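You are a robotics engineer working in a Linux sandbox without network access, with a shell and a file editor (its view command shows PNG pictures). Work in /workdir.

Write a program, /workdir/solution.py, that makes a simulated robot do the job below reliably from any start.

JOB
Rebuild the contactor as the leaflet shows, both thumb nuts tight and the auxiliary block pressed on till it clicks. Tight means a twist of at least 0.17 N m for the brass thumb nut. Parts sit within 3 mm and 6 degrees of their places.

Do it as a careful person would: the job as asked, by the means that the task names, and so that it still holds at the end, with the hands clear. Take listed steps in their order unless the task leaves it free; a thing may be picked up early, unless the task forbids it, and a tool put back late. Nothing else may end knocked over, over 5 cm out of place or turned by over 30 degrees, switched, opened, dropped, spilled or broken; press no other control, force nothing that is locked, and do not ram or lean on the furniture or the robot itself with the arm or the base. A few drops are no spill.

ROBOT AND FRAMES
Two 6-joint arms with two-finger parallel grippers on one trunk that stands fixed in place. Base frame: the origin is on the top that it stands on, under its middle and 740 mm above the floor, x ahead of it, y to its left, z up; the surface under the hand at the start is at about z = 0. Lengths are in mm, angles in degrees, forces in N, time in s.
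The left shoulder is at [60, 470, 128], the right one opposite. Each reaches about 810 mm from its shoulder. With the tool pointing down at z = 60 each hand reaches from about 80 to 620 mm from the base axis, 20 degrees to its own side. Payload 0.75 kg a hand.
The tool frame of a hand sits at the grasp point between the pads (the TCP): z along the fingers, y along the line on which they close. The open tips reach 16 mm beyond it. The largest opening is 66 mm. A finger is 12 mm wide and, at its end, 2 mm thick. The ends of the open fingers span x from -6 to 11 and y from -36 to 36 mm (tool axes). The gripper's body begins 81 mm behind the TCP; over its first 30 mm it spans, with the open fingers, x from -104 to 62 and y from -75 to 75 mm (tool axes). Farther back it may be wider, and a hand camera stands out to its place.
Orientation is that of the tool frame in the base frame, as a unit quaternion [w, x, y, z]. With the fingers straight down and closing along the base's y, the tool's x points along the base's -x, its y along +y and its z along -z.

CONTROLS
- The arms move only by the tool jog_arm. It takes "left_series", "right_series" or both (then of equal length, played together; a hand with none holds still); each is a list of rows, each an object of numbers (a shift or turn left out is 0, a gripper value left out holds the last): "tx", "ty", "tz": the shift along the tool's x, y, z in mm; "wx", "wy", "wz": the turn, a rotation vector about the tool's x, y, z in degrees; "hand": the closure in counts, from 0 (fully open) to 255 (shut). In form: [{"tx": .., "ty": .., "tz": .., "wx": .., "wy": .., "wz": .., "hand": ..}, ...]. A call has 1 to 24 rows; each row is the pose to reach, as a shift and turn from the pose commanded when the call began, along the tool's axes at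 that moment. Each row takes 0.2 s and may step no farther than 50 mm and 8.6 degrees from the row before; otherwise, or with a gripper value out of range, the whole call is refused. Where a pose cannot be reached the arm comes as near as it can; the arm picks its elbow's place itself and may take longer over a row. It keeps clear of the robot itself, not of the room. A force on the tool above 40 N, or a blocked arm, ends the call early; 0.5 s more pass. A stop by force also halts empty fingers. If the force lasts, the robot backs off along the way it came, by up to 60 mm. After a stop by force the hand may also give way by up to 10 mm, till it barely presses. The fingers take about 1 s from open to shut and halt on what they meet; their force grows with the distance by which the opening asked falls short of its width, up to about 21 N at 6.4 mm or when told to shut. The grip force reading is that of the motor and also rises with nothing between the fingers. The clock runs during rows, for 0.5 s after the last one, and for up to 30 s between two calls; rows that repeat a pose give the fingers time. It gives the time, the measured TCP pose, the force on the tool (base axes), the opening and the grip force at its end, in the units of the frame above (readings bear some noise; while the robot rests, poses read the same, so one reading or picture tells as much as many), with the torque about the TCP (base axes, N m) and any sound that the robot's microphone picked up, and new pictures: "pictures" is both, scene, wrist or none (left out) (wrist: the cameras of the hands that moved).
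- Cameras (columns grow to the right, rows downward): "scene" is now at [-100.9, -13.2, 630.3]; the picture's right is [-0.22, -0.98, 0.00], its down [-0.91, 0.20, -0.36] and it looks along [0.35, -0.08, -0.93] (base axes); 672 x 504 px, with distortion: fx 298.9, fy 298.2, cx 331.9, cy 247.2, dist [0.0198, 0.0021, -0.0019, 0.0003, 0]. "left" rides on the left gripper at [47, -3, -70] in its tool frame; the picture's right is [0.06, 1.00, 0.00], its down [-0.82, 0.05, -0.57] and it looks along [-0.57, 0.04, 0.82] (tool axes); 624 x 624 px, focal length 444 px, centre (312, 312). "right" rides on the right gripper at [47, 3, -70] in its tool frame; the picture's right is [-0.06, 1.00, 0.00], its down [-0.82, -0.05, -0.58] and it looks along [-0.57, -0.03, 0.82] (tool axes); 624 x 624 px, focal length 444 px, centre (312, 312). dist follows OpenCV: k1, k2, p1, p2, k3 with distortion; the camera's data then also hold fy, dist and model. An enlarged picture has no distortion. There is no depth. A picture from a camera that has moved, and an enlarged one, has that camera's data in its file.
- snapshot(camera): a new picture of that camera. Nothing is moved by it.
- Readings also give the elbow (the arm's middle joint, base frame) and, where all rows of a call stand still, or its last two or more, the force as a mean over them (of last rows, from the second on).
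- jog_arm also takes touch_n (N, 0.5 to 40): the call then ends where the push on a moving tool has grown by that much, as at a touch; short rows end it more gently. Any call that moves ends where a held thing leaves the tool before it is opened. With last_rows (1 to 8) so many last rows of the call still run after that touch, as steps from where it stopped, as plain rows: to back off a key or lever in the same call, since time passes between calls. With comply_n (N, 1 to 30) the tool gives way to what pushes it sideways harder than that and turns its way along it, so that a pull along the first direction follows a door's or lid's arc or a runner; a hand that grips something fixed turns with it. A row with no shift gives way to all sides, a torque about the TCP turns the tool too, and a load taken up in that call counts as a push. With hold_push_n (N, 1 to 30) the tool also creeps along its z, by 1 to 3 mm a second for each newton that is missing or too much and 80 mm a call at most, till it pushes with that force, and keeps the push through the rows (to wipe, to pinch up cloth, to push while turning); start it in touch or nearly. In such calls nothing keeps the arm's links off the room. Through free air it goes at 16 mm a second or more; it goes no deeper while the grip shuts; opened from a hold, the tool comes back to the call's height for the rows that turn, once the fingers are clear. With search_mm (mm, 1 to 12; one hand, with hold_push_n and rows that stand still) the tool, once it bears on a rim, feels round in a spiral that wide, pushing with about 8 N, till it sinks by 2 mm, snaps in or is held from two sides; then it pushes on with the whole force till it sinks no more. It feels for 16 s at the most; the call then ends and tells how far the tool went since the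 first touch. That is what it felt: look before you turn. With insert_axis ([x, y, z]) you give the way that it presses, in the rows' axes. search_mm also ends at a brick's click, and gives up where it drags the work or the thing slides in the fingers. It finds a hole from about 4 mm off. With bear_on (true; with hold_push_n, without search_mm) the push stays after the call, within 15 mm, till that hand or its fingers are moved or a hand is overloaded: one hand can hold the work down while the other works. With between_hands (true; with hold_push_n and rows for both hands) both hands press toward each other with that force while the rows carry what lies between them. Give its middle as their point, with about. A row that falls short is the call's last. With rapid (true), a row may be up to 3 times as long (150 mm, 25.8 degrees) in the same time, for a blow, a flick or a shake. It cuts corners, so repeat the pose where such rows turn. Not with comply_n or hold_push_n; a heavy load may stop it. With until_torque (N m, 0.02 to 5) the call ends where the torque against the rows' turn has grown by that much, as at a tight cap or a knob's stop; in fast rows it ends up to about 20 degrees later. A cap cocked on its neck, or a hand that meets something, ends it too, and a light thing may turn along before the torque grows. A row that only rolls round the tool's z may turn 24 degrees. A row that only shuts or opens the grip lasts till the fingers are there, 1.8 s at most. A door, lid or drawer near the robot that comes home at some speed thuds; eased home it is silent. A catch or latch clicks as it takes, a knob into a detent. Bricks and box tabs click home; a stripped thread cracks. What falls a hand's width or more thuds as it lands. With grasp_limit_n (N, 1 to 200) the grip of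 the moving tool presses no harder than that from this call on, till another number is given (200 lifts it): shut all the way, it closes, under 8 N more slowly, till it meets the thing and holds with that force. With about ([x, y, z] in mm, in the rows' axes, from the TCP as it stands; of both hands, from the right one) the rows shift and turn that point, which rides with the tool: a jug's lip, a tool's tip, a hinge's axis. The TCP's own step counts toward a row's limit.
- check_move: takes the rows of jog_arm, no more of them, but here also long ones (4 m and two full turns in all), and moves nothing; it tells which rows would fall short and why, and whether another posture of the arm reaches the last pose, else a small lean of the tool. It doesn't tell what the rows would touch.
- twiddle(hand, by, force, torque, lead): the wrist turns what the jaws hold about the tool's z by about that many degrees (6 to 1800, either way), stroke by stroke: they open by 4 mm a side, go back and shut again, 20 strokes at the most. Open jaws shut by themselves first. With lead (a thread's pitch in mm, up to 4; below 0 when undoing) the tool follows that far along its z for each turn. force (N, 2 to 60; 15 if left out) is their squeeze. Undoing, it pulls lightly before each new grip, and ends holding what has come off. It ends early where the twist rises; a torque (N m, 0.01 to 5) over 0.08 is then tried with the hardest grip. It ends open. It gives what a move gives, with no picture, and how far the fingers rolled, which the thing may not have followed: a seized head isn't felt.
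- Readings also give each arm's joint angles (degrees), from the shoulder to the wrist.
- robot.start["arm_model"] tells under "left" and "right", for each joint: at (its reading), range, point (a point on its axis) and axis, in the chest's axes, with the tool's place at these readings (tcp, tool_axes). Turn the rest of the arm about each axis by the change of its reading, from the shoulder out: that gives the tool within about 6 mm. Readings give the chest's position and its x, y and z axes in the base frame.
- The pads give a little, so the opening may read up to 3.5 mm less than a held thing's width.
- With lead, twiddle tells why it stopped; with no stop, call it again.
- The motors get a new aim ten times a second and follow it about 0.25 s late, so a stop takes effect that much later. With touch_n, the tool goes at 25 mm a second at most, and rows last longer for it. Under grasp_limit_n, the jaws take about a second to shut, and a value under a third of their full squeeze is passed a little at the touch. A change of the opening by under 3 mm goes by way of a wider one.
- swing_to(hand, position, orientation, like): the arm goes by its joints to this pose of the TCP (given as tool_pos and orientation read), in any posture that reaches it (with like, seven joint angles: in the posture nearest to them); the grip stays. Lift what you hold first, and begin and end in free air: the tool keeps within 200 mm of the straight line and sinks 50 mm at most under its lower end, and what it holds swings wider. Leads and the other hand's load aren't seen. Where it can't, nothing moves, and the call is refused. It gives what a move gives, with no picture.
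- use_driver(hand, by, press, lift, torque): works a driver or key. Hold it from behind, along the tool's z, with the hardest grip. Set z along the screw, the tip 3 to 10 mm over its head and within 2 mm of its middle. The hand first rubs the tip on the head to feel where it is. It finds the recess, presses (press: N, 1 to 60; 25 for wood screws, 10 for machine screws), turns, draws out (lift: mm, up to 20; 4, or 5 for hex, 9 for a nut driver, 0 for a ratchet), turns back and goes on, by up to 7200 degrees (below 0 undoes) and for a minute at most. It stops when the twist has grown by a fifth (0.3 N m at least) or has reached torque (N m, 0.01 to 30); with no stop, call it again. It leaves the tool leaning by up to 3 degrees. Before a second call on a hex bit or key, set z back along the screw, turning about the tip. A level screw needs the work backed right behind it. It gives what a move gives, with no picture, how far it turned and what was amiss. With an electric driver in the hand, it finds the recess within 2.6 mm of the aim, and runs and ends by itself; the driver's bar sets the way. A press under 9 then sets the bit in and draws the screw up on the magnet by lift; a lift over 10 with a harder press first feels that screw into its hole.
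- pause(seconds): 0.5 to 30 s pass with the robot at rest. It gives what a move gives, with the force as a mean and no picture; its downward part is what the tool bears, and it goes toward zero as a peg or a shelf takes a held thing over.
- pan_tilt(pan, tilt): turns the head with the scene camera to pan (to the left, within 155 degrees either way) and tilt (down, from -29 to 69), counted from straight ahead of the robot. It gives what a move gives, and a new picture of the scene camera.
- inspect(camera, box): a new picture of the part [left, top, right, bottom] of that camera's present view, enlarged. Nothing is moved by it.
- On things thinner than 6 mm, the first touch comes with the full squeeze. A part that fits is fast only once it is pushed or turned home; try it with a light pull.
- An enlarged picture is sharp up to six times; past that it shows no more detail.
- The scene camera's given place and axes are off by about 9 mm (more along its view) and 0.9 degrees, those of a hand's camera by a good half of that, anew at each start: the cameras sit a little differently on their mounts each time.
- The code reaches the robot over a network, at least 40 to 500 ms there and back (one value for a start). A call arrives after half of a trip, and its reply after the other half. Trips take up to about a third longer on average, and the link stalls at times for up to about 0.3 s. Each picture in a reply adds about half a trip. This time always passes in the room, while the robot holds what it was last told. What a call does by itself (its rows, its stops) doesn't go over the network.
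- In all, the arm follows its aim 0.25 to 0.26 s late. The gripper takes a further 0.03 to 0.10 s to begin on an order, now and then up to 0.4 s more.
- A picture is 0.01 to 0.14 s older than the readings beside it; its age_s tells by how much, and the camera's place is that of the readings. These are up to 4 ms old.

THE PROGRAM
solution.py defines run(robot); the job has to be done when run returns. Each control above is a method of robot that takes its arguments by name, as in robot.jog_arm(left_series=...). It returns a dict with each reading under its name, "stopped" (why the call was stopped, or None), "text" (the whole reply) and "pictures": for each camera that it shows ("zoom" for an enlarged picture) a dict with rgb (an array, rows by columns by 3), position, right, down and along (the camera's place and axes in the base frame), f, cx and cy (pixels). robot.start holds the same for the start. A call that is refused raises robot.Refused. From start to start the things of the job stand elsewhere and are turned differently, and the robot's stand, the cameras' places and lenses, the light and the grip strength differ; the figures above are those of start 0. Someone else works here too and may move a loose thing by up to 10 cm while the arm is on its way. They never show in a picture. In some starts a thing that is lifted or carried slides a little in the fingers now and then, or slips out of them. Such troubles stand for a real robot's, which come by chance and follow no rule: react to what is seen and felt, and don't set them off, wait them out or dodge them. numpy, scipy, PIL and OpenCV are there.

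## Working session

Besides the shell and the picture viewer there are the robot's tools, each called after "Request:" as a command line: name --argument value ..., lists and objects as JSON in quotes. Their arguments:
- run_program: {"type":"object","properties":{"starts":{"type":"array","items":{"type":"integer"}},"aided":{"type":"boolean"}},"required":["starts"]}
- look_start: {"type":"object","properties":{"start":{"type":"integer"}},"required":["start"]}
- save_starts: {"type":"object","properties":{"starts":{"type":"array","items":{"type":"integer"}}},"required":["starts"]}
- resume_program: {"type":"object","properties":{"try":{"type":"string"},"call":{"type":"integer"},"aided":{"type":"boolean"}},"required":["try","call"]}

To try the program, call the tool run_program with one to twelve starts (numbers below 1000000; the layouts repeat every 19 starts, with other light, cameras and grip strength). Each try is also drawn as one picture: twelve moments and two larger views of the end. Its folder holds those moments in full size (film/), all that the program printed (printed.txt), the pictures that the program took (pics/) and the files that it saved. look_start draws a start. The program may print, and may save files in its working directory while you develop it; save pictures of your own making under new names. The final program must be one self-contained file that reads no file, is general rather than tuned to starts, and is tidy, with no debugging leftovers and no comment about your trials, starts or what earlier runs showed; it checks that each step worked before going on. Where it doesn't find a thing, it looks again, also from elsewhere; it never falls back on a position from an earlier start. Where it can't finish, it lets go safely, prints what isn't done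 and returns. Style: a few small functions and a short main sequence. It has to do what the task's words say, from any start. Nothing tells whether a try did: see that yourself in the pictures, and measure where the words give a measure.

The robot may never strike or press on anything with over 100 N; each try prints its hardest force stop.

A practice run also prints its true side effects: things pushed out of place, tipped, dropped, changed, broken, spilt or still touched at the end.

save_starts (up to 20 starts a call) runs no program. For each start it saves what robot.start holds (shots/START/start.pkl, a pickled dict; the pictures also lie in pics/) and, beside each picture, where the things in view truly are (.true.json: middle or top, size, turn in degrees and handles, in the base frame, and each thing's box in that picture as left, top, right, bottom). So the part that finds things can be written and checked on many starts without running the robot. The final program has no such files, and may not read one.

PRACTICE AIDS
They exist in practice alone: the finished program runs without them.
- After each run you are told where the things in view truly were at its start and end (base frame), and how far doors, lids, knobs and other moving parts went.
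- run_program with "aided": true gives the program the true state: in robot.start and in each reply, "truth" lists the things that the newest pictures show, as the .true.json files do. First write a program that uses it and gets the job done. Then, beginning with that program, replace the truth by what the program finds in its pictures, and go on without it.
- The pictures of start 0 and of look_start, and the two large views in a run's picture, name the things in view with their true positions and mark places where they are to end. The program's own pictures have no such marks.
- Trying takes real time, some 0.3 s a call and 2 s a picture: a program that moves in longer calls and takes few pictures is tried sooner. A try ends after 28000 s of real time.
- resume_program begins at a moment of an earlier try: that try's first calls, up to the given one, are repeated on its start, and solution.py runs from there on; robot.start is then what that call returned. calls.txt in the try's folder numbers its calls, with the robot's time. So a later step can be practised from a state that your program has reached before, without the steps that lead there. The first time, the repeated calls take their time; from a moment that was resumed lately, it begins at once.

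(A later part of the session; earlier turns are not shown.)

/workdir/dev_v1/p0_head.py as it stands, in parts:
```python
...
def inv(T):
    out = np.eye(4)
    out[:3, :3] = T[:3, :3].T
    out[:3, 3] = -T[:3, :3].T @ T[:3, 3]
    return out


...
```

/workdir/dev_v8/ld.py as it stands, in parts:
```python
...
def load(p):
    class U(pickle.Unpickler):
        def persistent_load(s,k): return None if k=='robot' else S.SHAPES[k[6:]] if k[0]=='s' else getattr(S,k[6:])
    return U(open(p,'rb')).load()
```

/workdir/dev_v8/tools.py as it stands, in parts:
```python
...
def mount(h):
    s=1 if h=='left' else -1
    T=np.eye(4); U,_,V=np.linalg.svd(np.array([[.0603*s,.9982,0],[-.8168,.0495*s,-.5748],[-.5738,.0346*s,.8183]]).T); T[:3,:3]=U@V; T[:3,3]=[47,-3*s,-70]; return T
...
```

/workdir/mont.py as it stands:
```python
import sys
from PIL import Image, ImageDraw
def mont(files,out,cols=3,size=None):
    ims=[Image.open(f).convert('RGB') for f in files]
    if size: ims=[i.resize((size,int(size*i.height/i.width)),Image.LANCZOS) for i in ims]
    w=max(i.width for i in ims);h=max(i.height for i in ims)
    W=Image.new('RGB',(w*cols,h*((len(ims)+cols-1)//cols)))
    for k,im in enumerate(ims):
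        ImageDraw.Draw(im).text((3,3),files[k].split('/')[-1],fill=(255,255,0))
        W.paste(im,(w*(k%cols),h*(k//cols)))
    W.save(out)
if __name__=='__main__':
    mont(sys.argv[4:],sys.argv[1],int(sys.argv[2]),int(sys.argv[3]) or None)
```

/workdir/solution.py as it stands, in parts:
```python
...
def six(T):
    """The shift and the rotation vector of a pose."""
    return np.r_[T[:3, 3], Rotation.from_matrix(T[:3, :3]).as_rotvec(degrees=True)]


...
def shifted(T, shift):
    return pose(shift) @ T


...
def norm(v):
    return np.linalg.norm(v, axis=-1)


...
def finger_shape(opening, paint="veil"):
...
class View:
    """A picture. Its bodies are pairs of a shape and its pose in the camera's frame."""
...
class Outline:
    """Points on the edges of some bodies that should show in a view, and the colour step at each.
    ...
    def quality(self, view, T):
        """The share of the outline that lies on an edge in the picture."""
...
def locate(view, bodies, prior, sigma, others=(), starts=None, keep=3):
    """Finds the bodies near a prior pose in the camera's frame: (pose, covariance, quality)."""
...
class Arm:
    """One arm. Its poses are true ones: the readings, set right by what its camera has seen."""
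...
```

Request:
run_program --starts '[100,101,102,103,104,105]'

```text
start 100: the program ran to its end; ended at 1722 s after 1060 calls; force stops 0; side effects: none; picture: runs/040_start100/film.png
truly, at the start (base frame, mm): contactor base middle [198.0, 31.0, 57.0], turned -70.0 degrees; iron core middle [29.0, 235.0, 28.0], turned -87.0 degrees; yellow coil middle [100.0, 224.0, 21.0], turned -101.0 degrees; red armature middle [177.0, 233.0, 31.0], turned -97.0 degrees; brown contact deck middle [83.0, -172.0, 16.0], turned -95.0 degrees; grey arc hood middle [172.0, -185.0, 25.0], turned -102.0 degrees; copper contact bridge middle [34.0, 331.0, 15.0], turned -88.0 degrees; copper contact bridge middle [106.0, 327.0, 15.0], turned -105.0 degrees; copper contact bridge middle [177.0, 323.0, 15.0], turned -84.0 degrees; brass thumb nut middle [66.0, -273.0, 18.0], turned -98.0 degrees; brass thumb nut middle [128.0, -282.0, 18.0], turned -98.0 degrees; white auxiliary block middle [208.0, -286.0, 27.0], turned -90.0 degrees; magnet board middle [103.0, 279.0, 5.0], turned -93.0 degrees; housing board middle [146.0, -214.0, 9.0], turned -98.0 degrees; contactor leaflet middle [479.0, 94.0, 133.0], turned -100.0 degrees
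truly, at the end (base frame, mm): contactor base middle [194.0, 37.0, 57.0], turned -84.0 degrees; yellow coil middle [194.0, 36.0, 36.0], turned -84.0 degrees; brown contact deck middle [195.0, 37.0, 76.0], turned -84.0 degrees; grey arc hood middle [194.0, 37.0, 94.0], turned -84.0 degrees; brass thumb nut middle [190.0, 83.0, 109.0], turned -120.0 degrees; brass thumb nut middle [198.0, -9.0, 109.0], turned -129.0 degrees; white auxiliary block middle [194.0, 37.0, 118.0], turned -85.0 degrees; magnet board middle [103.0, 279.0, 5.0], turned -93.0 degrees; housing board middle [146.0, -214.0, 9.0], turned -98.0 degrees; contactor leaflet middle [479.0, 94.0, 133.0], turned -100.0 degrees
A nut is tight: it stood 0.28 N m.
A nut is tight: it stood 0.30 N m.
The contactor is rebuilt.

start 101: the program ran to its end; ended at 1707 s after 1035 calls; force stops 0; side effects: none; picture: runs/040_start101/film.png
truly, at the start (base frame, mm): contactor base middle [131.0, 0.0, 57.0], turned 84.0 degrees; iron core middle [218.0, -173.0, 28.0], turned 100.0 degrees; yellow coil middle [146.0, -172.0, 21.0], turned 86.0 degrees; red armature middle [71.0, -191.0, 31.0], turned 90.0 degrees; brown contact deck middle [191.0, 207.0, 16.0], turned 98.0 degrees; grey arc hood middle [102.0, 198.0, 25.0], turned 91.0 degrees; copper contact bridge middle [226.0, -269.0, 15.0], turned 99.0 degrees; copper contact bridge middle [154.0, -275.0, 15.0], turned 82.0 degrees; copper contact bridge middle [82.0, -280.0, 15.0], turned 103.0 degrees; brass thumb nut middle [184.0, 309.0, 18.0], turned 95.0 degrees; brass thumb nut middle [122.0, 303.0, 18.0], turned 95.0 degrees; white auxiliary block middle [43.0, 287.0, 27.0], turned 103.0 degrees; magnet board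 middle [150.0, -227.0, 5.0], turned 94.0 degrees; housing board middle [121.0, 232.0, 9.0], turned 95.0 degrees
truly, at the end (base frame, mm): contactor base middle [131.0, 7.0, 57.0], turned 85.0 degrees; yellow coil middle [131.0, 8.0, 36.0], turned 84.0 degrees; red armature middle [131.0, 7.0, 74.0], turned 85.0 degrees; brown contact deck middle [131.0, 7.0, 76.0], turned 85.0 degrees; grey arc hood middle [130.0, 7.0, 94.0], turned 84.0 degrees; copper contact bridge middle [133.0, 29.0, 91.0], turned 85.0 degrees; brass thumb nut middle [135.0, 53.0, 109.0], turned 54.0 degrees; brass thumb nut middle [126.0, -38.0, 109.0], turned -41.0 degrees; white auxiliary block middle [130.0, 7.0, 118.0], turned 85.0 degrees; magnet board middle [149.0, -227.0, 5.0], turned 94.0 degrees; housing board middle [121.0, 231.0, 9.0], turned 96.0 degrees
A nut is tight: it stood 0.24 N m.
A nut is tight: it stood 0.23 N m.
The contactor is rebuilt.

start 102: the program ran to its end; ended at 1912 s after 970 calls; force stops 0; side effects: none; picture: runs/040_start102/film.png
truly, at the start (base frame, mm): contactor base middle [149.0, 7.0, 57.0], turned -78.0 degrees; iron core middle [3.0, 207.0, 28.0], turned -90.0 degrees; yellow coil middle [74.0, 193.0, 21.0], turned -104.0 degrees; red armature middle [151.0, 199.0, 31.0], turned -100.0 degrees; brown contact deck middle [34.0, -187.0, 16.0], turned -99.0 degrees; grey arc hood middle [122.0, -205.0, 25.0], turned -106.0 degrees; copper contact bridge middle [13.0, 302.0, 15.0], turned -91.0 degrees; copper contact bridge middle [84.0, 295.0, 15.0], turned -108.0 degrees; copper contact bridge middle [156.0, 289.0, 15.0], turned -87.0 degrees; brass thumb nut middle [11.0, -287.0, 18.0], turned -102.0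 degrees; brass thumb nut middle [72.0, -299.0, 18.0], turned -102.0 degrees; white auxiliary block middle [152.0, -307.0, 27.0], turned -94.0 degrees; magnet board middle [80.0, 248.0, 5.0], turned -96.0 degrees; housing board middle [94.0, -232.0, 9.0], turned -102.0 degrees; contactor leaflet middle [391.0, -41.0, 133.0], turned -75.0 degrees
truly, at the end (base frame, mm): contactor base middle [148.0, 6.0, 57.0], turned -82.0 degrees; yellow coil middle [147.0, 5.0, 36.0], turned -82.0 degrees; brown contact deck middle [148.0, 6.0, 76.0], turned -82.0 degrees; grey arc hood middle [148.0, 6.0, 94.0], turned -82.0 degrees; brass thumb nut middle [142.0, 51.0, 109.0], turned -37.0 degrees; brass thumb nut middle [155.0, -40.0, 109.0], turned -126.0 degrees; white auxiliary block middle [148.0, 6.0, 118.0], turned -82.0 degrees; housing board middle [94.0, -232.0, 9.0], turned -102.0 degrees; magnet board middle [78.0, 247.0, 5.0], turned -96.0 degrees; contactor leaflet middle [391.0, -41.0, 133.0], turned -75.0 degrees
A nut is tight: it stood 0.21 N m.
A nut is tight: it stood 0.25 N m.
The contactor is rebuilt.

start 103: the program ran to its end; ended at 2900 s after 1626 calls; force stops 0; side effects: none; picture: runs/040_start103/film.png
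truly, at the start (base frame, mm): contactor base middle [150.0, 15.0, 57.0], turned -76.0 degrees; iron core middle [38.0, 236.0, 28.0], turned -90.0 degrees; yellow coil middle [109.0, 222.0, 21.0], turned -104.0 degrees; red armature middle [186.0, 228.0, 31.0], turned -100.0 degrees; brown contact deck middle [27.0, -182.0, 16.0], turned -94.0 degrees; grey arc hood middle [116.0, -193.0, 25.0], turned -101.0 degrees; copper contact bridge middle [47.0, 332.0, 15.0], turned -91.0 degrees; copper contact bridge middle [119.0, 325.0, 15.0], turned -108.0 degrees; copper contact bridge middle [191.0, 318.0, 15.0], turned -87.0 degrees; brass thumb nut middle [13.0, -283.0, 18.0], turned -97.0 degrees; brass thumb nut middle [74.0, -290.0, 18.0], turned -97.0 degrees; white auxiliary block middle [155.0, -292.0, 27.0], turned -89.0 degrees; magnet board middle [114.0, 277.0, 5.0], turned -96.0 degrees; housing board middle [91.0, -222.0, 9.0], turned -97.0 degrees
truly, at the end (base frame, mm): contactor base middle [188.0, 56.0, 57.0], turned -77.0 degrees; yellow coil middle [188.0, 56.0, 36.0], turned -77.0 degrees; brown contact deck middle [188.0, 56.0, 76.0], turned -77.0 degrees; grey arc hood middle [188.0, 56.0, 94.0], turned -77.0 degrees; brass thumb nut middle [198.0, 11.0, 109.0], turned -157.0 degrees; brass thumb nut middle [177.0, 101.0, 109.0], turned -61.0 degrees; white auxiliary block middle [188.0, 56.0, 118.0], turned -77.0 degrees; magnet board middle [114.0, 277.0, 5.0], turned -96.0 degrees; housing board middle [92.0, -223.0, 9.0], turned -97.0 degrees; contactor leaflet middle [471.0, 26.0, 133.0], turned -99.0 degrees
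Mishap: the hood is not on its seat.
Mishap: the nut is not between the fingers.
Mishap: the nut is not between the fingers.
Mishap: the nut is not between the fingers.
Mishap: the nut is not between the fingers.
Mishap: the nut is not between the fingers.
Mishap: the nut is not between the fingers.
A nut is tight: it stood 0.29 N m.
Mishap: the nut is not between the fingers.
Mishap: the nut is not between the fingers.
Mishap: the nut is not between the fingers.
Mishap: the nut is not between the fingers.
Mishap: the nut is not between the fingers.
Mishap: the contactor is not where it was.
Mishap: the contactor is not where it was.
Mishap: the contactor is not where it was.
A nut is tight: it stood 0.26 N m.
The contactor is rebuilt.

start 104: the program ran to its end; ended at 2220 s after 1175 calls; force stops 0; side effects: none; picture: runs/040_start104/film.png
truly, at the start (base frame, mm): contactor base middle [168.0, 44.0, 57.0], turned -80.0 degrees; iron core middle [23.0, 234.0, 28.0], turned -91.0 degrees; yellow coil middle [94.0, 218.0, 21.0], turned -105.0 degrees; red armature middle [171.0, 222.0, 31.0], turned -101.0 degrees; brown contact deck middle [55.0, -135.0, 16.0], turned -87.0 degrees; grey arc hood middle [145.0, -134.0, 25.0], turned -94.0 degrees; copper contact bridge middle [35.0, 329.0, 15.0], turned -92.0 degrees; copper contact bridge middle [106.0, 321.0, 15.0], turned -109.0 degrees; copper contact bridge middle [178.0, 312.0, 15.0], turned -88.0 degrees; brass thumb nut middle [54.0, -237.0, 18.0], turned -90.0 degrees; brass thumb nut middle [116.0, -236.0, 18.0], turned -90.0 degrees; white auxiliary block middle [196.0, -228.0, 27.0], turned -82.0 degrees; magnet board middle [101.0, 273.0, 5.0], turned -97.0 degrees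; contactor leaflet middle [450.0, 78.0, 133.0], turned -103.0 degrees
truly, at the end (base frame, mm): contactor base middle [170.0, 67.0, 57.0], turned -92.0 degrees; yellow coil middle [171.0, 66.0, 36.0], turned -92.0 degrees; brown contact deck middle [170.0, 67.0, 76.0], turned -92.0 degrees; grey arc hood middle [171.0, 67.0, 94.0], turned -92.0 degrees; brass thumb nut middle [172.0, 113.0, 109.0], turned -112.0 degrees; brass thumb nut middle [169.0, 21.0, 109.0], turned -116.0 degrees; white auxiliary block middle [171.0, 67.0, 118.0], turned -92.0 degrees; magnet board middle [100.0, 273.0, 5.0], turned -97.0 degrees; housing board middle [123.0, -166.0, 9.0], turned -90.0 degrees; contactor leaflet middle [450.0, 78.0, 133.0], turned -103.0 degrees
Mishap: the hood is not on its seat.
Mishap: the nut is not where it was.
A nut is tight: it stood 0.24 N m.
A nut is tight: it stood 0.20 N m.
The contactor is rebuilt.

start 105: the program ran to its end; ended at 865 s after 465 calls; force stops 0; side effects: none; picture: runs/040_start105/film.png
truly, at the start (base frame, mm): contactor base middle [134.0, -46.0, 57.0], turned -84.0 degrees; iron core middle [28.0, 152.0, 28.0], turned -95.0 degrees; yellow coil middle [97.0, 131.0, 21.0], turned -109.0 degrees; red armature middle [174.0, 130.0, 31.0], turned -105.0 degrees; brown contact deck middle [22.0, -239.0, 16.0], turned -89.0 degrees; grey arc hood middle [112.0, -242.0, 25.0], turned -96.0 degrees; copper contact bridge middle [46.0, 246.0, 15.0], turned -96.0 degrees; copper contact bridge middle [117.0, 232.0, 15.0], turned -113.0 degrees; copper contact bridge middle [187.0, 219.0, 15.0], turned -92.0 degrees; brass thumb nut middle [16.0, -340.0, 18.0], turned -92.0 degrees;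 brass thumb nut middle [78.0, -343.0, 18.0], turned -92.0 degrees; white auxiliary block middle [158.0, -338.0, 27.0], turned -84.0 degrees; contactor leaflet middle [427.0, 14.0, 133.0], turned -84.0 degrees; magnet board middle [107.0, 185.0, 5.0], turned -101.0 degrees; housing board middle [89.0, -273.0, 9.0], turned -92.0 degrees
truly, at the end (base frame, mm): contactor base middle [135.0, -53.0, 57.0], turned -84.0 degrees; iron core middle [135.0, -53.0, 31.0], turned -85.0 degrees; yellow coil middle [135.0, -54.0, 36.0], turned -85.0 degrees; red armature middle [129.0, 136.0, 31.0], turned -94.0 degrees; brown contact deck middle [22.0, -239.0, 16.0], turned -89.0 degrees; grey arc hood middle [112.0, -242.0, 25.0], turned -96.0 degrees; copper contact bridge middle [46.0, 246.0, 15.0], turned -96.0 degrees; copper contact bridge middle [117.0, 232.0, 15.0], turned -113.0 degrees; copper contact bridge middle [187.0, 219.0, 15.0], turned -92.0 degrees; brass thumb nut middle [16.0, -340.0, 18.0], turned -92.0 degrees; brass thumb nut middle [78.0, -343.0, 18.0], turned -92.0 degrees; white auxiliary block middle [158.0, -338.0, 27.0], turned -84.0 degrees; housing board middle [89.0, -273.0, 9.0], turned -92.0 degrees; magnet board middle [107.0, 185.0, 5.0], turned -101.0 degrees; contactor leaflet middle [427.0, 14.0, 133.0], turned -84.0 degrees
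Mishap: the armature is not between the fingers.
Mishap: the armature is not between the fingers.
Mishap: the armature is not between the fingers.
Mishap: the armature is not between the fingers.
Mishap: the armature is not between the fingers.
Mishap: the armature has slid in the fingers.
Mishap: the armature left the fingers.
Mishap: the armature has slid in the fingers.
Mishap: the armature left the fingers.
Mishap: the armature is not between the fingers.
Given up, as too many mishaps. Not fitted: armature, deck, bridge, bridge, bridge, hood, nut, nut, block.
```

```bash
cd /workdir; ls runs/040_start105 runs/040_start105/pics | head -90 | tr '\n' ' '; sed -n '150,156p' runs/040_start105/calls.txt | cut -c1-400; grep -n '"hand": 255\|hand.*255' runs/040_start105/calls.txt | cut -c1-200 | head -20
```

```text
runs/040_start105: calls.txt film film.png pics printed.txt solution.py  runs/040_start105/pics: 000_left.json 000_left.png 000_right.json 000_right.png 000_scene.json 000_scene.png 007_scene.json 007_scene.png 008_zoom.json 008_zoom.png 009_zoom.json 009_zoom.png 010_zoom.json 010_zoom.png 011_zoom.json 011_zoom.png 012_zoom.json 012_zoom.png 013_zoom.json 013_zoom.png 016_left.json 016_left.png 018_left.json 018_left.png 021_left.json 021_left.png 026_right.json 026_right.png 029_right.json 029_right.png 031_right.json 031_right.png 037_left.json 037_left.png 039_left.json 039_left.png 057_left.json 057_left.png 064_left.json 064_left.png 088_left.json 088_left.png 113_left.json 113_left.png 119_left.json 119_left.png 125_left.json 125_left.png 127_left.json 127_left.png 143_left.json 143_left.png 146_left.json 146_left.png 161_left.json 161_left.png 193_left.json 193_left.png 197_left.json 197_left.png 214_left.json 214_left.png 248_left.json 248_left.png 254_left.json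 254_left.png 258_left.json 258_left.png 260_left.json 260_left.png 279_scene.json 279_scene.png 280_zoom.json 280_zoom.png 281_zoom.json 281_zoom.png 282_zoom.json 282_zoom.png 283_zoom.json 283_zoom.png 284_zoom.json 150 232.1 s jog_arm
151 233.0 s jog_arm
152 234.0 s jog_arm
153 234.9 s jog_arm
154 235.8 s jog_arm
155 236.7 s jog_arm
156 237.6 s jog_arm
```

View /workdir/runs/040_start105/film.png

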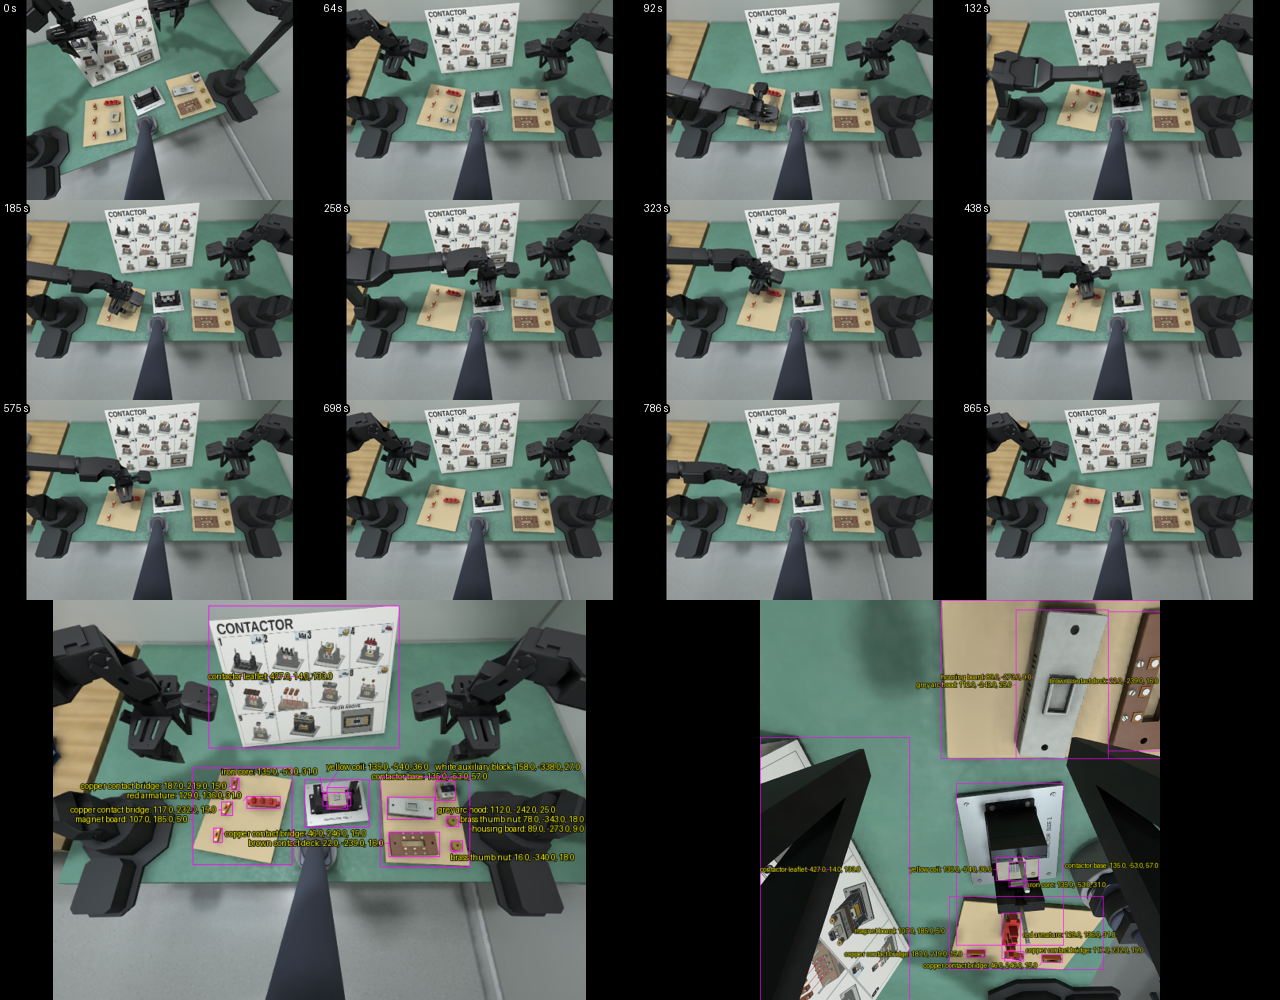

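```bash
cd /workdir && ls runs/040_start105/pics/*left.png | xargs -n1 basename | tr '\n' ' '; echo; ls runs/040_start103/pics/*{left,right}.png | xargs -n1 basename | sort -n | sed 's/.png//;s/ight//;s/eft//' | tr '\n' ' '; python3 mont.py /tmp/m.png 4 380 $(ls runs/040_start105/pics/*left.png | awk -F/ '{n=$NF+0; if (n>=258) print}' | head -16); cat runs/040_start105/pics/260_left.json
```

```text
000_left.png 016_left.png 018_left.png 021_left.png 037_left.png 039_left.png 057_left.png 064_left.png 088_left.png 113_left.png 119_left.png 125_left.png 127_left.png 143_left.png 146_left.png 161_left.png 193_left.png 197_left.png 214_left.png 248_left.png 254_left.png 258_left.png 260_left.png 288_left.png 290_left.png 292_left.png 319_left.png 321_left.png 323_left.png 349_left.png 351_left.png 353_left.png 379_left.png 381_left.png 383_left.png 408_left.png 411_left.png 413_left.png 427_left.png 432_left.png 448_left.png 451_left.png 453_left.png 467_left.png 471_left.png 489_left.png 492_left.png 494_left.png 
000_l 000_r 016_l 018_l 021_l 025_r 027_r 030_r 035_l 038_l 055_l 064_l 086_l 107_l 113_l 119_l 126_l 140_l 145_l 160_l 183_l 188_l 193_l 195_l 210_l 215_l 226_l 246_l 251_l 254_r 257_r 271_r 275_r 306_r 312_r 317_l 320_l 335_l 340_l 347_l 369_l 374_l 379_l 386_l 402_l 409_l 417_l 431_l 437_l 441_l 443_l 458_l 462_l 468_l 477_l 483_l 487_r 493_r 508_r 514_r 544_r 549_r 561_l 565_l 569_l 571_l 585_l 592_l 619_l 624_l 631_r 634_r 661_r 666_r 674_r 688_r 699_r 705_r 731_r 733_r 739_r 763_r 765_r 767_r 790_r 792_r 798_r 821_r 823_r 829_r 843_r 853_r 855_r 879_r 881_r 883_r 896_r 902_r 930_r 934_r 940_l 950_l 959_l 964_l 972_l 979_l 986_l 990_l 993_l 996_l 1001_l 1004_l 1013_r 1016_r 1042_r 1047_r 1050_r 1065_r 1076_r 1079_r 1103_r 1105_r 1111_r 1134_r 1136_r 1142_r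 1165_r 1167_r 1169_r 1192_r 1194_r 1196_r 1208_r 1211_r 1222_r 1226_r 1232_r 1242_r 1255_r 1268_r 1273_r 1291_r 1303_r 1308_r 1314_r 1323_r 1326_r 1330_r 1337_r 1341_r 1348_r 1358_r 1362_r 1368_r 1377_r 1381_r 1384_r 1391_r 1397_r 1410_r 1414_r 1418_r 1425_r 1432_r 1435_r 1444_r 1447_r 1460_r 1468_r 1480_r 1494_r 1505_r 1518_r 1537_r 1541_r 1544_r 1557_l 1563_l 1578_l 1581_l 1584_l 1587_l 1590_l 1592_l 1596_l 1599_l 1602_l 1606_l 1614_l 1617_l 1624_r 1631_r 1647_r 1651_r 1658_r 1683_r 1687_r {"position": [186.0, 194.1, 153.3], "right": [0.9731, -0.2297, -0.0193], "down": [-0.1454, -0.6772, 0.7213], "along": [-0.1787, -0.699, -0.6924], "f": 444.1, "cx": 312.0, "cy": 312.0, "age_s": 0.022}
```

View /tmp/m.png

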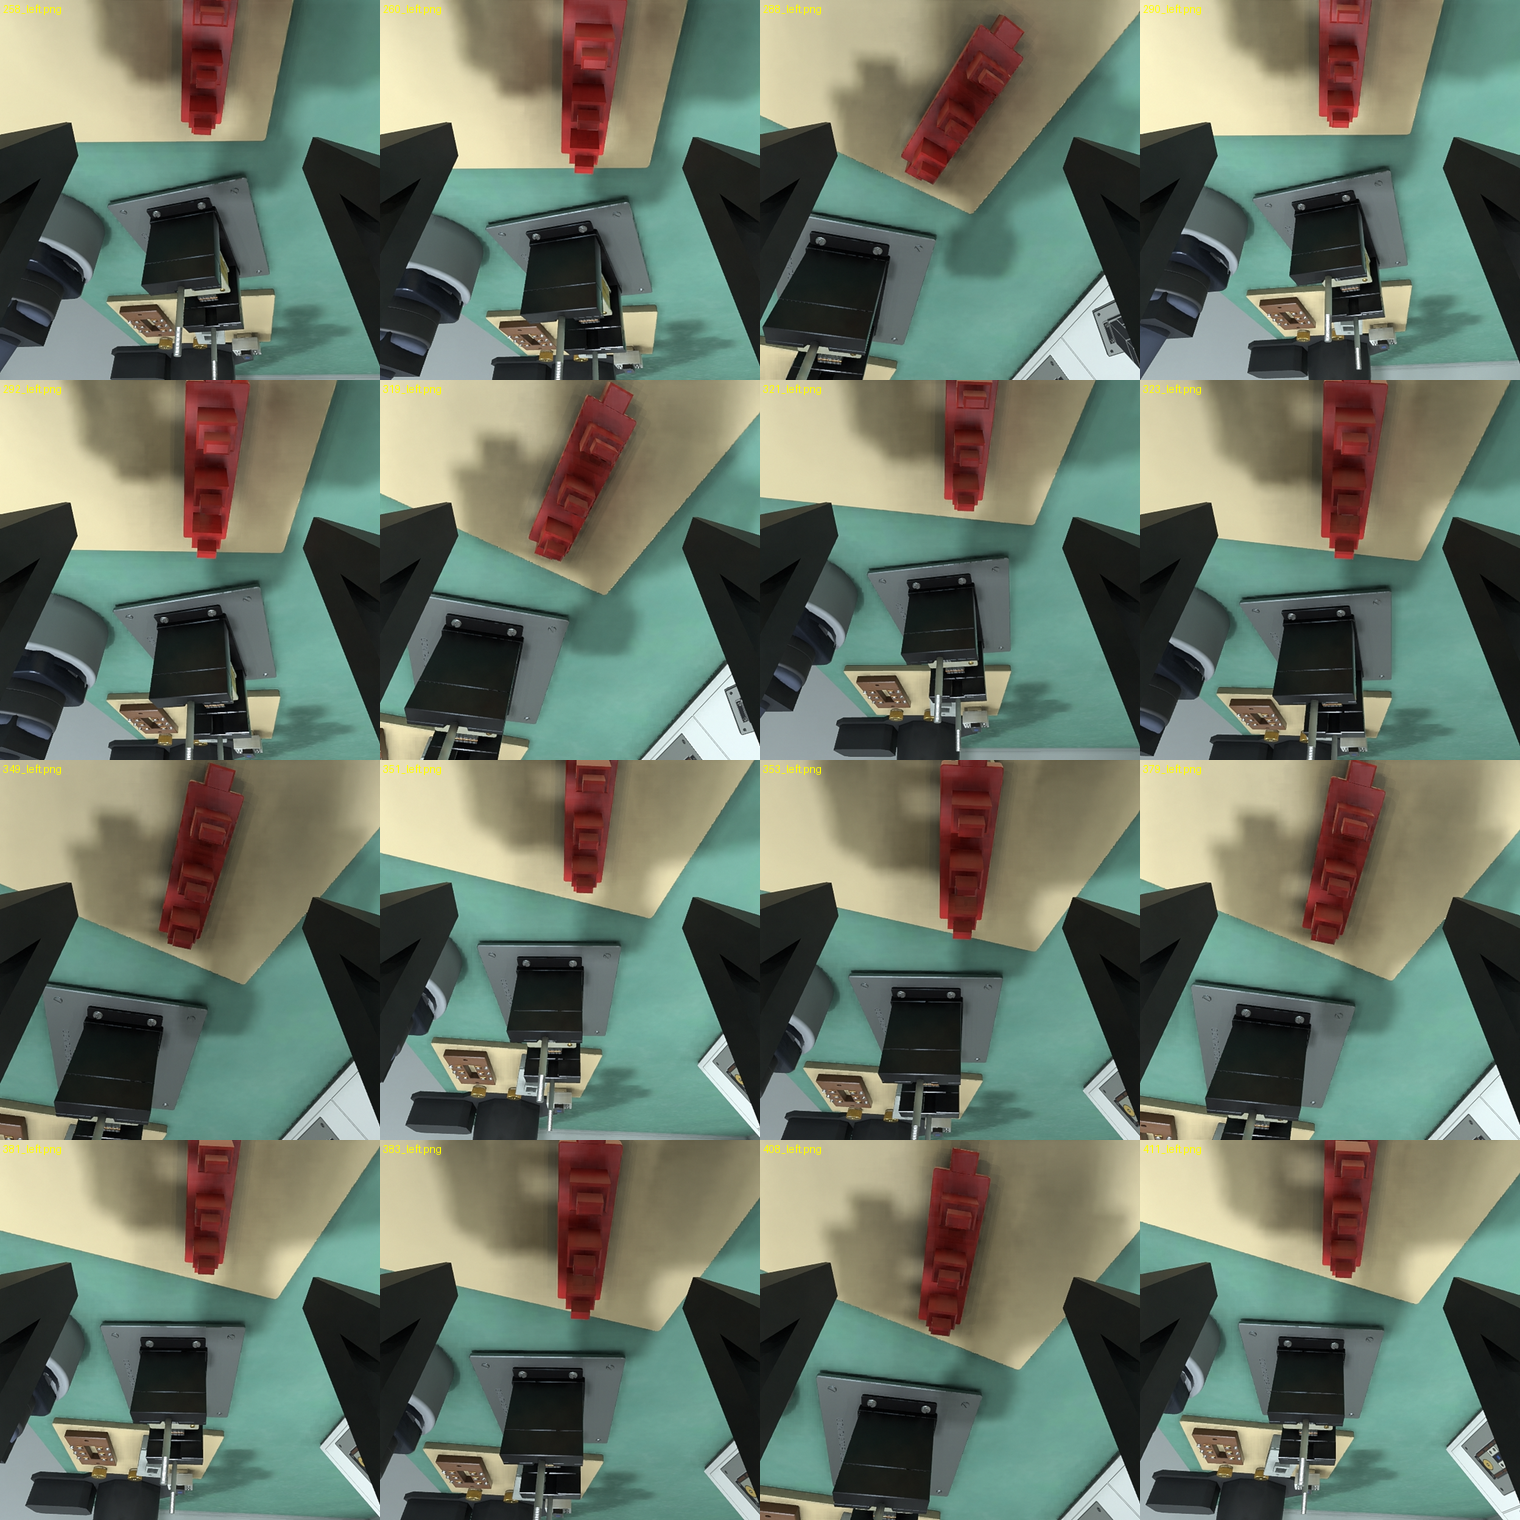

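Request:
save_starts --starts '[100,101,102,103,104,105]'

```text
shots/100: start.pkl, pics/000_scene.true.json, pics/000_right.true.json, pics/000_left.true.json
shots/101: start.pkl, pics/000_scene.true.json, pics/000_right.true.json, pics/000_left.true.json
shots/102: start.pkl, pics/000_scene.true.json, pics/000_right.true.json, pics/000_left.true.json
shots/103: start.pkl, pics/000_scene.true.json, pics/000_right.true.json, pics/000_left.true.json
shots/104: start.pkl, pics/000_scene.true.json, pics/000_right.true.json, pics/000_left.true.json
shots/105: start.pkl, pics/000_scene.true.json, pics/000_right.true.json, pics/000_left.true.json
```

```bash
cd /workdir && cat > /tmp/t3.py <<'E'
import sys,json,glob,pickle
sys.path.insert(0,'/workdir')
from solution import *
np.set_printoptions(suppress=True,precision=2,linewidth=200)
from PIL import Image
class R: pass
def pic(f):
    d=json.load(open(f[:-4]+'.json')); d['rgb']=np.array(Image.open(f).convert('RGB')); return d
ims=[]
for s in (100,101,102,103,104,105):
    r=R(); r.start=pickle.load(open(f'shots/{s}/start.pkl','rb'))
    for side in ('left','right'):
        a=Arm(r,side); v=View(r.start['pictures'][side]); told=inv(v.told)@a.pose
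        fs=[(finger_shape(a.opening,'finger'),np.eye(4))]
        q=Outline(v,fs,inv(a.mount),(),3.5).quality(v,inv(a.mount))
        print(s,side,six(a.mount@told),round(q,2),end=' | ')
        for f in sorted(glob.glob(f'runs/040_start{s}/pics/0[0-9][0-9]_{side}.png'))[1:4]:
            w=View(pic(f)); T,_,q=locate(w,fs,told,[4,4,4,.5,.5,.5],starts=[shifted(told,(0,0,z)) for z in (-8,-4,0,4,8)])
            print(six(inv(T)@told)[:3].round(1),round(q,2),end=' ')
        print()
E
python3 /tmp/t3.py; python3 mont.py /tmp/m.png 4 380 runs/040_start105/pics/{000,057,161,413,427,432,467,471}_left.png runs/040_start103/pics/{631,634,661,666,674,688,699,705}_right.png
```

```text
100 left [3.98 0.59 1.33 0.25 0.98 0.41] 0.98 | [4.  0.6 1.3] 0.95 [4.  0.6 1.3] 0.98 [4.  0.6 1.3] 0.98 
100 right [-5.36  0.73  3.54  0.04 -0.44 -0.06] 0.96 | [-5.4  0.8  3.6] 0.93 [-5.4  0.8  3.6] 0.94 [-5.4  0.7  3.6] 0.94 
101 left [ 5.27 -1.81 -5.11  0.79  0.61  0.48] 0.85 | [ 5.3 -1.8 -5.2] 0.84 [ 5.3 -1.8 -5.1] 0.87 [ 5.3 -1.8 -5.1] 0.89 
101 right [ 7.26  1.58 -5.15 -0.65  1.03 -0.13] 0.89 | [ 7.3  1.6 -5.3] 0.84 [ 7.3  1.6 -5.2] 0.88 [ 7.3  1.6 -5.2] 0.86 
102 left [ 2.29  3.27 -0.54 -0.22  0.28 -0.47] 0.99 | [ 2.3  3.2 -0.6] 0.94 [ 2.3  3.3 -0.5] 0.98 [ 2.3  3.3 -0.6] 0.95 
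102 right [-4.49 -2.91  4.15 -0.15 -1.26  0.39] 0.94 | [-4.5 -2.9  4.4] 0.88 [-4.5 -2.9  4.4] 0.86 [-4.5 -2.9  4.3] 0.91 
103 left [-4.83  1.15  1.   -0.1  -0.44  0.4 ] 0.98 | [-4.8  1.1  1. ] 0.95 [-4.8  1.1  1. ] 0.97 [-4.8  1.1  1. ] 0.98 
103 right [-5.06  2.71  7.03  0.06 -0.33  0.05] 0.49 | [-6.3  8.1  6.9] 0.6 [-6.5  7.9  7.5] 0.59 [-5.8  2.6  6.7] 0.62 
104 left [-6.49 -0.67  7.67  0.38 -0.66  0.06] 0.92 | [-6.5 -0.7  7.6] 0.89 [-6.5 -0.7  7.7] 0.92 [-6.5 -0.7  7.6] 0.93 
104 right [ 3.28 -0.04 -6.3  -0.44  0.47  0.06] 0.86 | [ 3.3 -0.  -6.2] 0.85 [ 3.3 -0.  -6.3] 0.87 [ 3.3 -0.  -6.3] 0.85 
105 left [-4.46 -4.21  3.46  1.58 -0.79  1.39] 0.49 | [-7.4  3.3  5.7] 0.41 [-6.4  4.5  4.4] 0.54 [-9.9  1.  15.2] 0.6 
105 right [-0.65 -2.28  1.76 -0.07 -0.53 -0.08] 0.96 | [-0.7 -2.2  1.7] 0.89 [-0.6 -2.2  1.7] 0.93 [-0.7 -2.3  1.8] 0.9 
```

View /tmp/m.png

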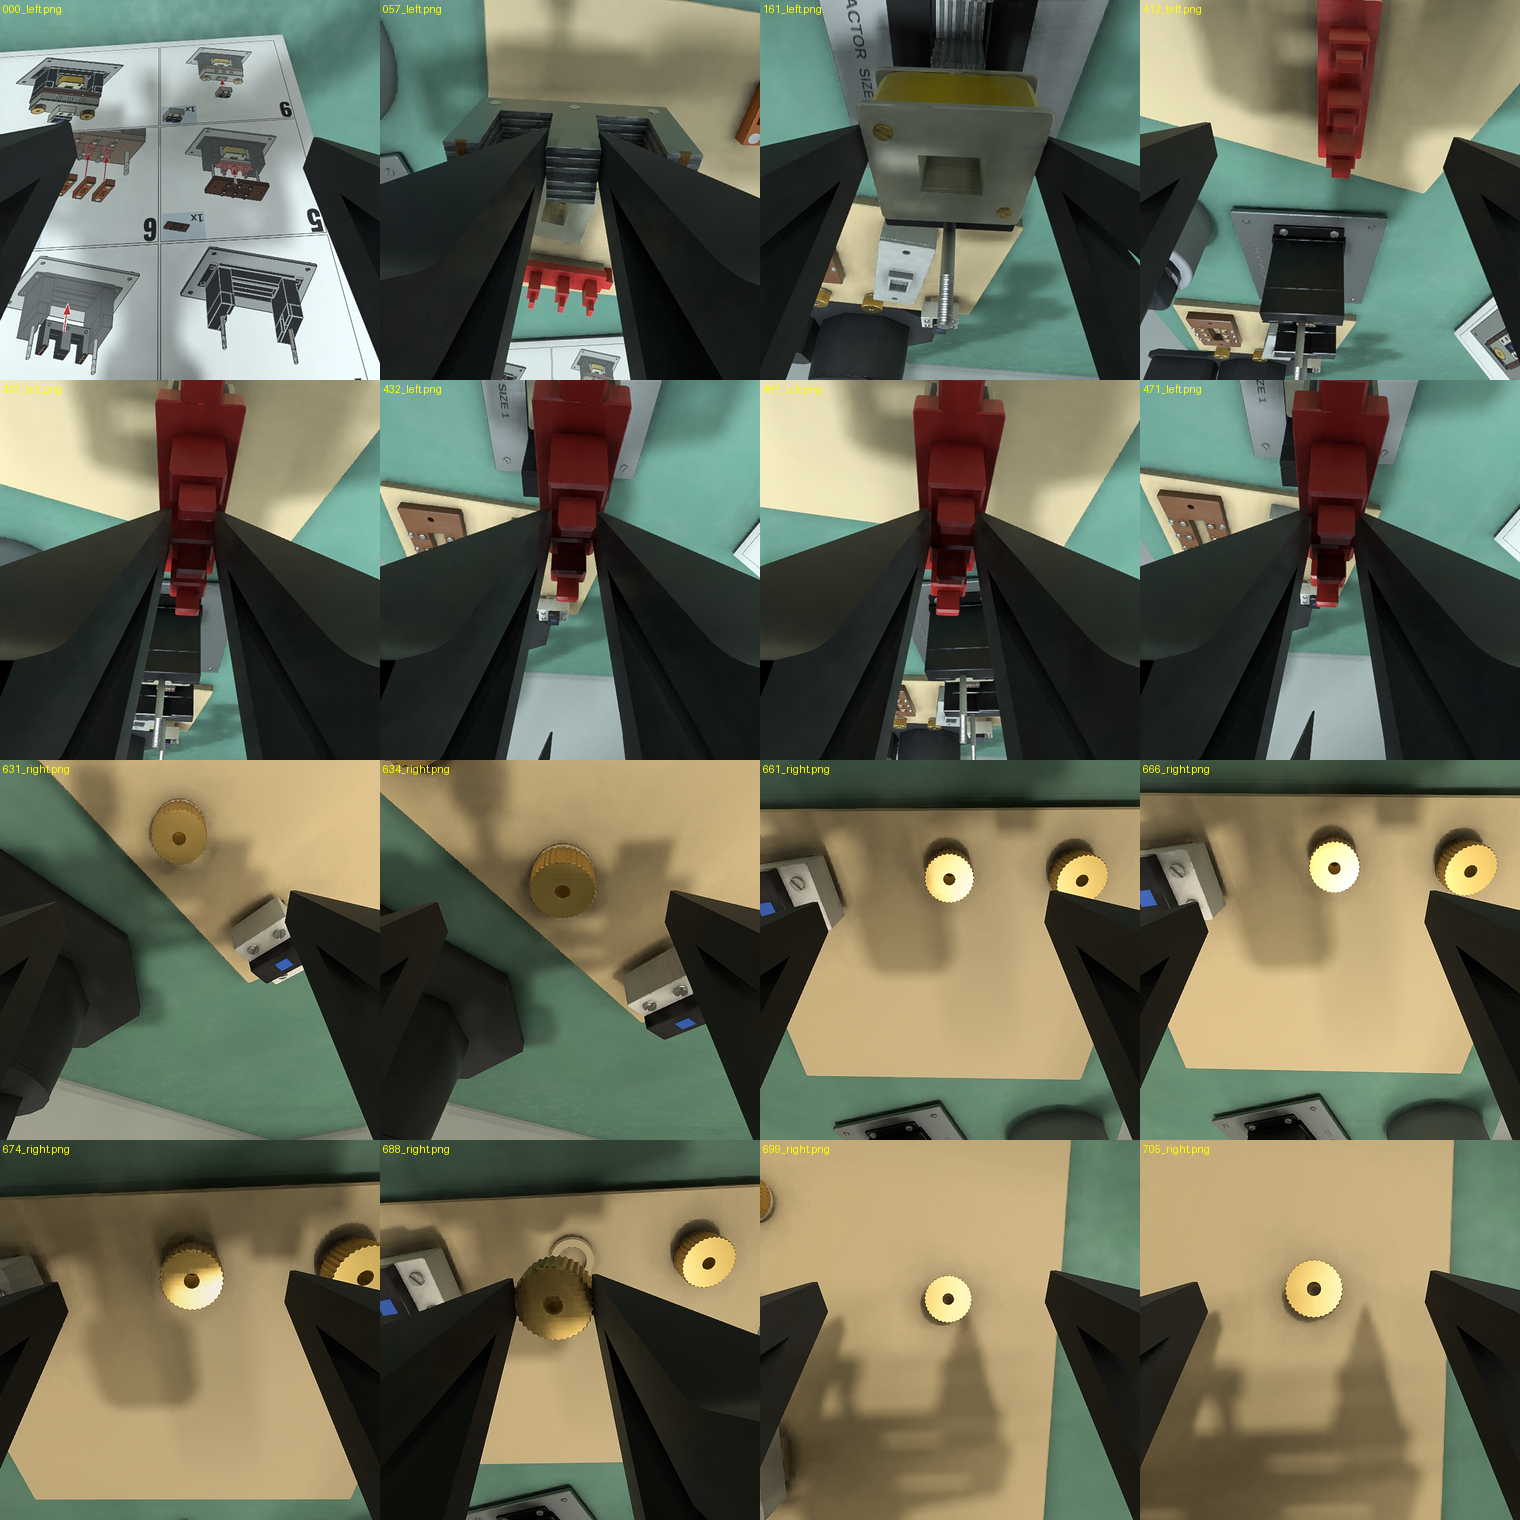

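Request:
save_starts --starts '[500,501,502,503,504,505,506,507,508,509,510,511,512,513,514,515,516,517,518,519]'

```text
shots/500: start.pkl, pics/000_scene.true.json, pics/000_right.true.json, pics/000_left.true.json
shots/501: start.pkl, pics/000_scene.true.json, pics/000_right.true.json, pics/000_left.true.json
shots/502: start.pkl, pics/000_scene.true.json, pics/000_right.true.json, pics/000_left.true.json
shots/503: start.pkl, pics/000_scene.true.json, pics/000_right.true.json, pics/000_left.true.json
shots/504: start.pkl, pics/000_scene.true.json, pics/000_right.true.json, pics/000_left.true.json
shots/505: start.pkl, pics/000_scene.true.json, pics/000_right.true.json, pics/000_left.true.json
shots/506: start.pkl, pics/000_scene.true.json, pics/000_right.true.json, pics/000_left.true.json
shots/507: start.pkl, pics/000_scene.true.json, pics/000_right.true.json, pics/000_left.true.json
shots/508: start.pkl, pics/000_scene.true.json, pics/000_right.true.json, pics/000_left.true.json
shots/509: start.pkl, pics/000_scene.true.json, pics/000_right.true.json, pics/000_left.true.json
shots/510: start.pkl, pics/000_scene.true.json, pics/000_right.true.json, pics/000_left.true.json
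shots/511: start.pkl, pics/000_scene.true.json, pics/000_right.true.json, pics/000_left.true.json
shots/512: start.pkl, pics/000_scene.true.json, pics/000_right.true.json, pics/000_left.true.json
shots/513: start.pkl, pics/000_scene.true.json, pics/000_right.true.json, pics/000_left.true.json
shots/514: start.pkl, pics/000_scene.true.json, pics/000_right.true.json, pics/000_left.true.json
shots/515: start.pkl, pics/000_scene.true.json, pics/000_right.true.json, pics/000_left.true.json
shots/516: start.pkl, pics/000_scene.true.json, pics/000_right.true.json, pics/000_left.true.json
shots/517: start.pkl, pics/000_scene.true.json, pics/000_right.true.json, pics/000_left.true.json
shots/518: start.pkl, pics/000_scene.true.json, pics/000_right.true.json, pics/000_left.true.json
shots/519: start.pkl, pics/000_scene.true.json, pics/000_right.true.json, pics/000_left.true.json
```

Request:
save_starts --starts '[520,521,522,523,524,525,526,527,528,529,530,531,532,533,534,535,536,537,538,539]'

```text
shots/520: start.pkl, pics/000_scene.true.json, pics/000_right.true.json, pics/000_left.true.json
shots/521: start.pkl, pics/000_scene.true.json, pics/000_right.true.json, pics/000_left.true.json
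shots/522: start.pkl, pics/000_scene.true.json, pics/000_right.true.json, pics/000_left.true.json
shots/523: start.pkl, pics/000_scene.true.json, pics/000_right.true.json, pics/000_left.true.json
shots/524: start.pkl, pics/000_scene.true.json, pics/000_right.true.json, pics/000_left.true.json
shots/525: start.pkl, pics/000_scene.true.json, pics/000_right.true.json, pics/000_left.true.json
shots/526: start.pkl, pics/000_scene.true.json, pics/000_right.true.json, pics/000_left.true.json
shots/527: start.pkl, pics/000_scene.true.json, pics/000_right.true.json, pics/000_left.true.json
shots/528: start.pkl, pics/000_scene.true.json, pics/000_right.true.json, pics/000_left.true.json
shots/529: start.pkl, pics/000_scene.true.json, pics/000_right.true.json, pics/000_left.true.json
shots/530: start.pkl, pics/000_scene.true.json, pics/000_right.true.json, pics/000_left.true.json
shots/531: start.pkl, pics/000_scene.true.json, pics/000_right.true.json, pics/000_left.true.json
shots/532: start.pkl, pics/000_scene.true.json, pics/000_right.true.json, pics/000_left.true.json
shots/533: start.pkl, pics/000_scene.true.json, pics/000_right.true.json, pics/000_left.true.json
shots/534: start.pkl, pics/000_scene.true.json, pics/000_right.true.json, pics/000_left.true.json
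shots/535: start.pkl, pics/000_scene.true.json, pics/000_right.true.json, pics/000_left.true.json
shots/536: start.pkl, pics/000_scene.true.json, pics/000_right.true.json, pics/000_left.true.json
shots/537: start.pkl, pics/000_scene.true.json, pics/000_right.true.json, pics/000_left.true.json
shots/538: start.pkl, pics/000_scene.true.json, pics/000_right.true.json, pics/000_left.true.json
shots/539: start.pkl, pics/000_scene.true.json, pics/000_right.true.json, pics/000_left.true.json
```

```bash
cd /workdir && cat > /tmp/t4.py <<'E'
import sys,json,glob,pickle,time
sys.path.insert(0,'/workdir')
from solution import *
np.set_printoptions(suppress=True,precision=1,linewidth=200)
class R: pass
out=[]
for f in sorted(glob.glob('shots/*/start.pkl'))[int(sys.argv[1])::2]:
    r=R(); r.start=pickle.load(open(f,'rb'))
    for side in ('left','right'):
        a=Arm(r,side); v=View(r.start['pictures'][side]); told=inv(v.told)@a.pose
        fs=[(finger_shape(a.opening,'finger'),np.eye(4))]
        q0=Outline(v,fs,inv(a.mount),(),3.5).quality(v,inv(a.mount)); t0=time.time()
        T,_,q=locate(v,fs,told,[5,5,2,.6,.6,.6],starts=[shifted(told,(0,0,z)) for z in range(-24,25,2)],keep=12)
        out.append(np.r_[six(inv(T)@told),six(T@inv(told))[:3],q,q0,norm((inv(T)-a.mount)[:3,3]),time.time()-t0])
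        if q0<.8 or q<.8 or out[-1][-2]>.7: print(f,side,out[-1][:9],round(q0,2),round(q,2),out[-1][-2].round(1))
out=np.array(out); print(len(out),'sd',out.std(0)[:9],'max',abs(out).max(0),'median shift',np.median(out[:,-2]).round(2))
E
time (python3 /tmp/t4.py 0 > /tmp/a.txt & python3 /tmp/t4.py 1 > /tmp/b.txt; wait); cat /tmp/a.txt /tmp/b.txt
```

```text
shots/103/start.pkl right [ -8.7   5.   15.1   0.   -0.3  -0.4  -5.1   2.4 -17.2] 0.49 0.84 9.0
shots/105/start.pkl left [-10.5   0.6  16.1   0.3  -2.3  -0.1  -0.6   4.7 -19.1] 0.49 0.81 14.8
shots/521/start.pkl left [  9.9  -1.2 -11.3   0.5   1.    0.4  -0.    0.5  14.9] 0.8 0.8 0.1
66 sd [4.7 3.1 5.  0.7 0.6 0.4 2.3 2.9 5.9] max [11.4  6.2 16.1  1.5  2.3  1.   5.8  8.  19.1  1.   1.  14.8  1.2] median shift 0.0
shots/1/start.pkl left [ 6.4 -2.9 -8.8  0.8  0.6  0.3  1.5 -0.5 10.9] 0.75 0.75 0.0
shots/500/start.pkl right [ 11.    2.1 -13.6  -0.4   0.6  -0.   -1.1   0.6  17.5] 0.67 0.77 1.0
shots/530/start.pkl left [  5.    1.6 -11.7   0.2  -0.2   0.1  -2.1  -2.5  12.4] 0.79 0.79 0.1
64 sd [4.4 2.9 5.1 0.6 0.6 0.4 2.2 3.  5.8] max [12.1  7.7 13.6  1.3  1.7  1.   6.2  7.2 17.5  1.   1.   1.   1.1] median shift 0.01
real	1m12.591s
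user	2m20.873s
sys	0m1.657s
```

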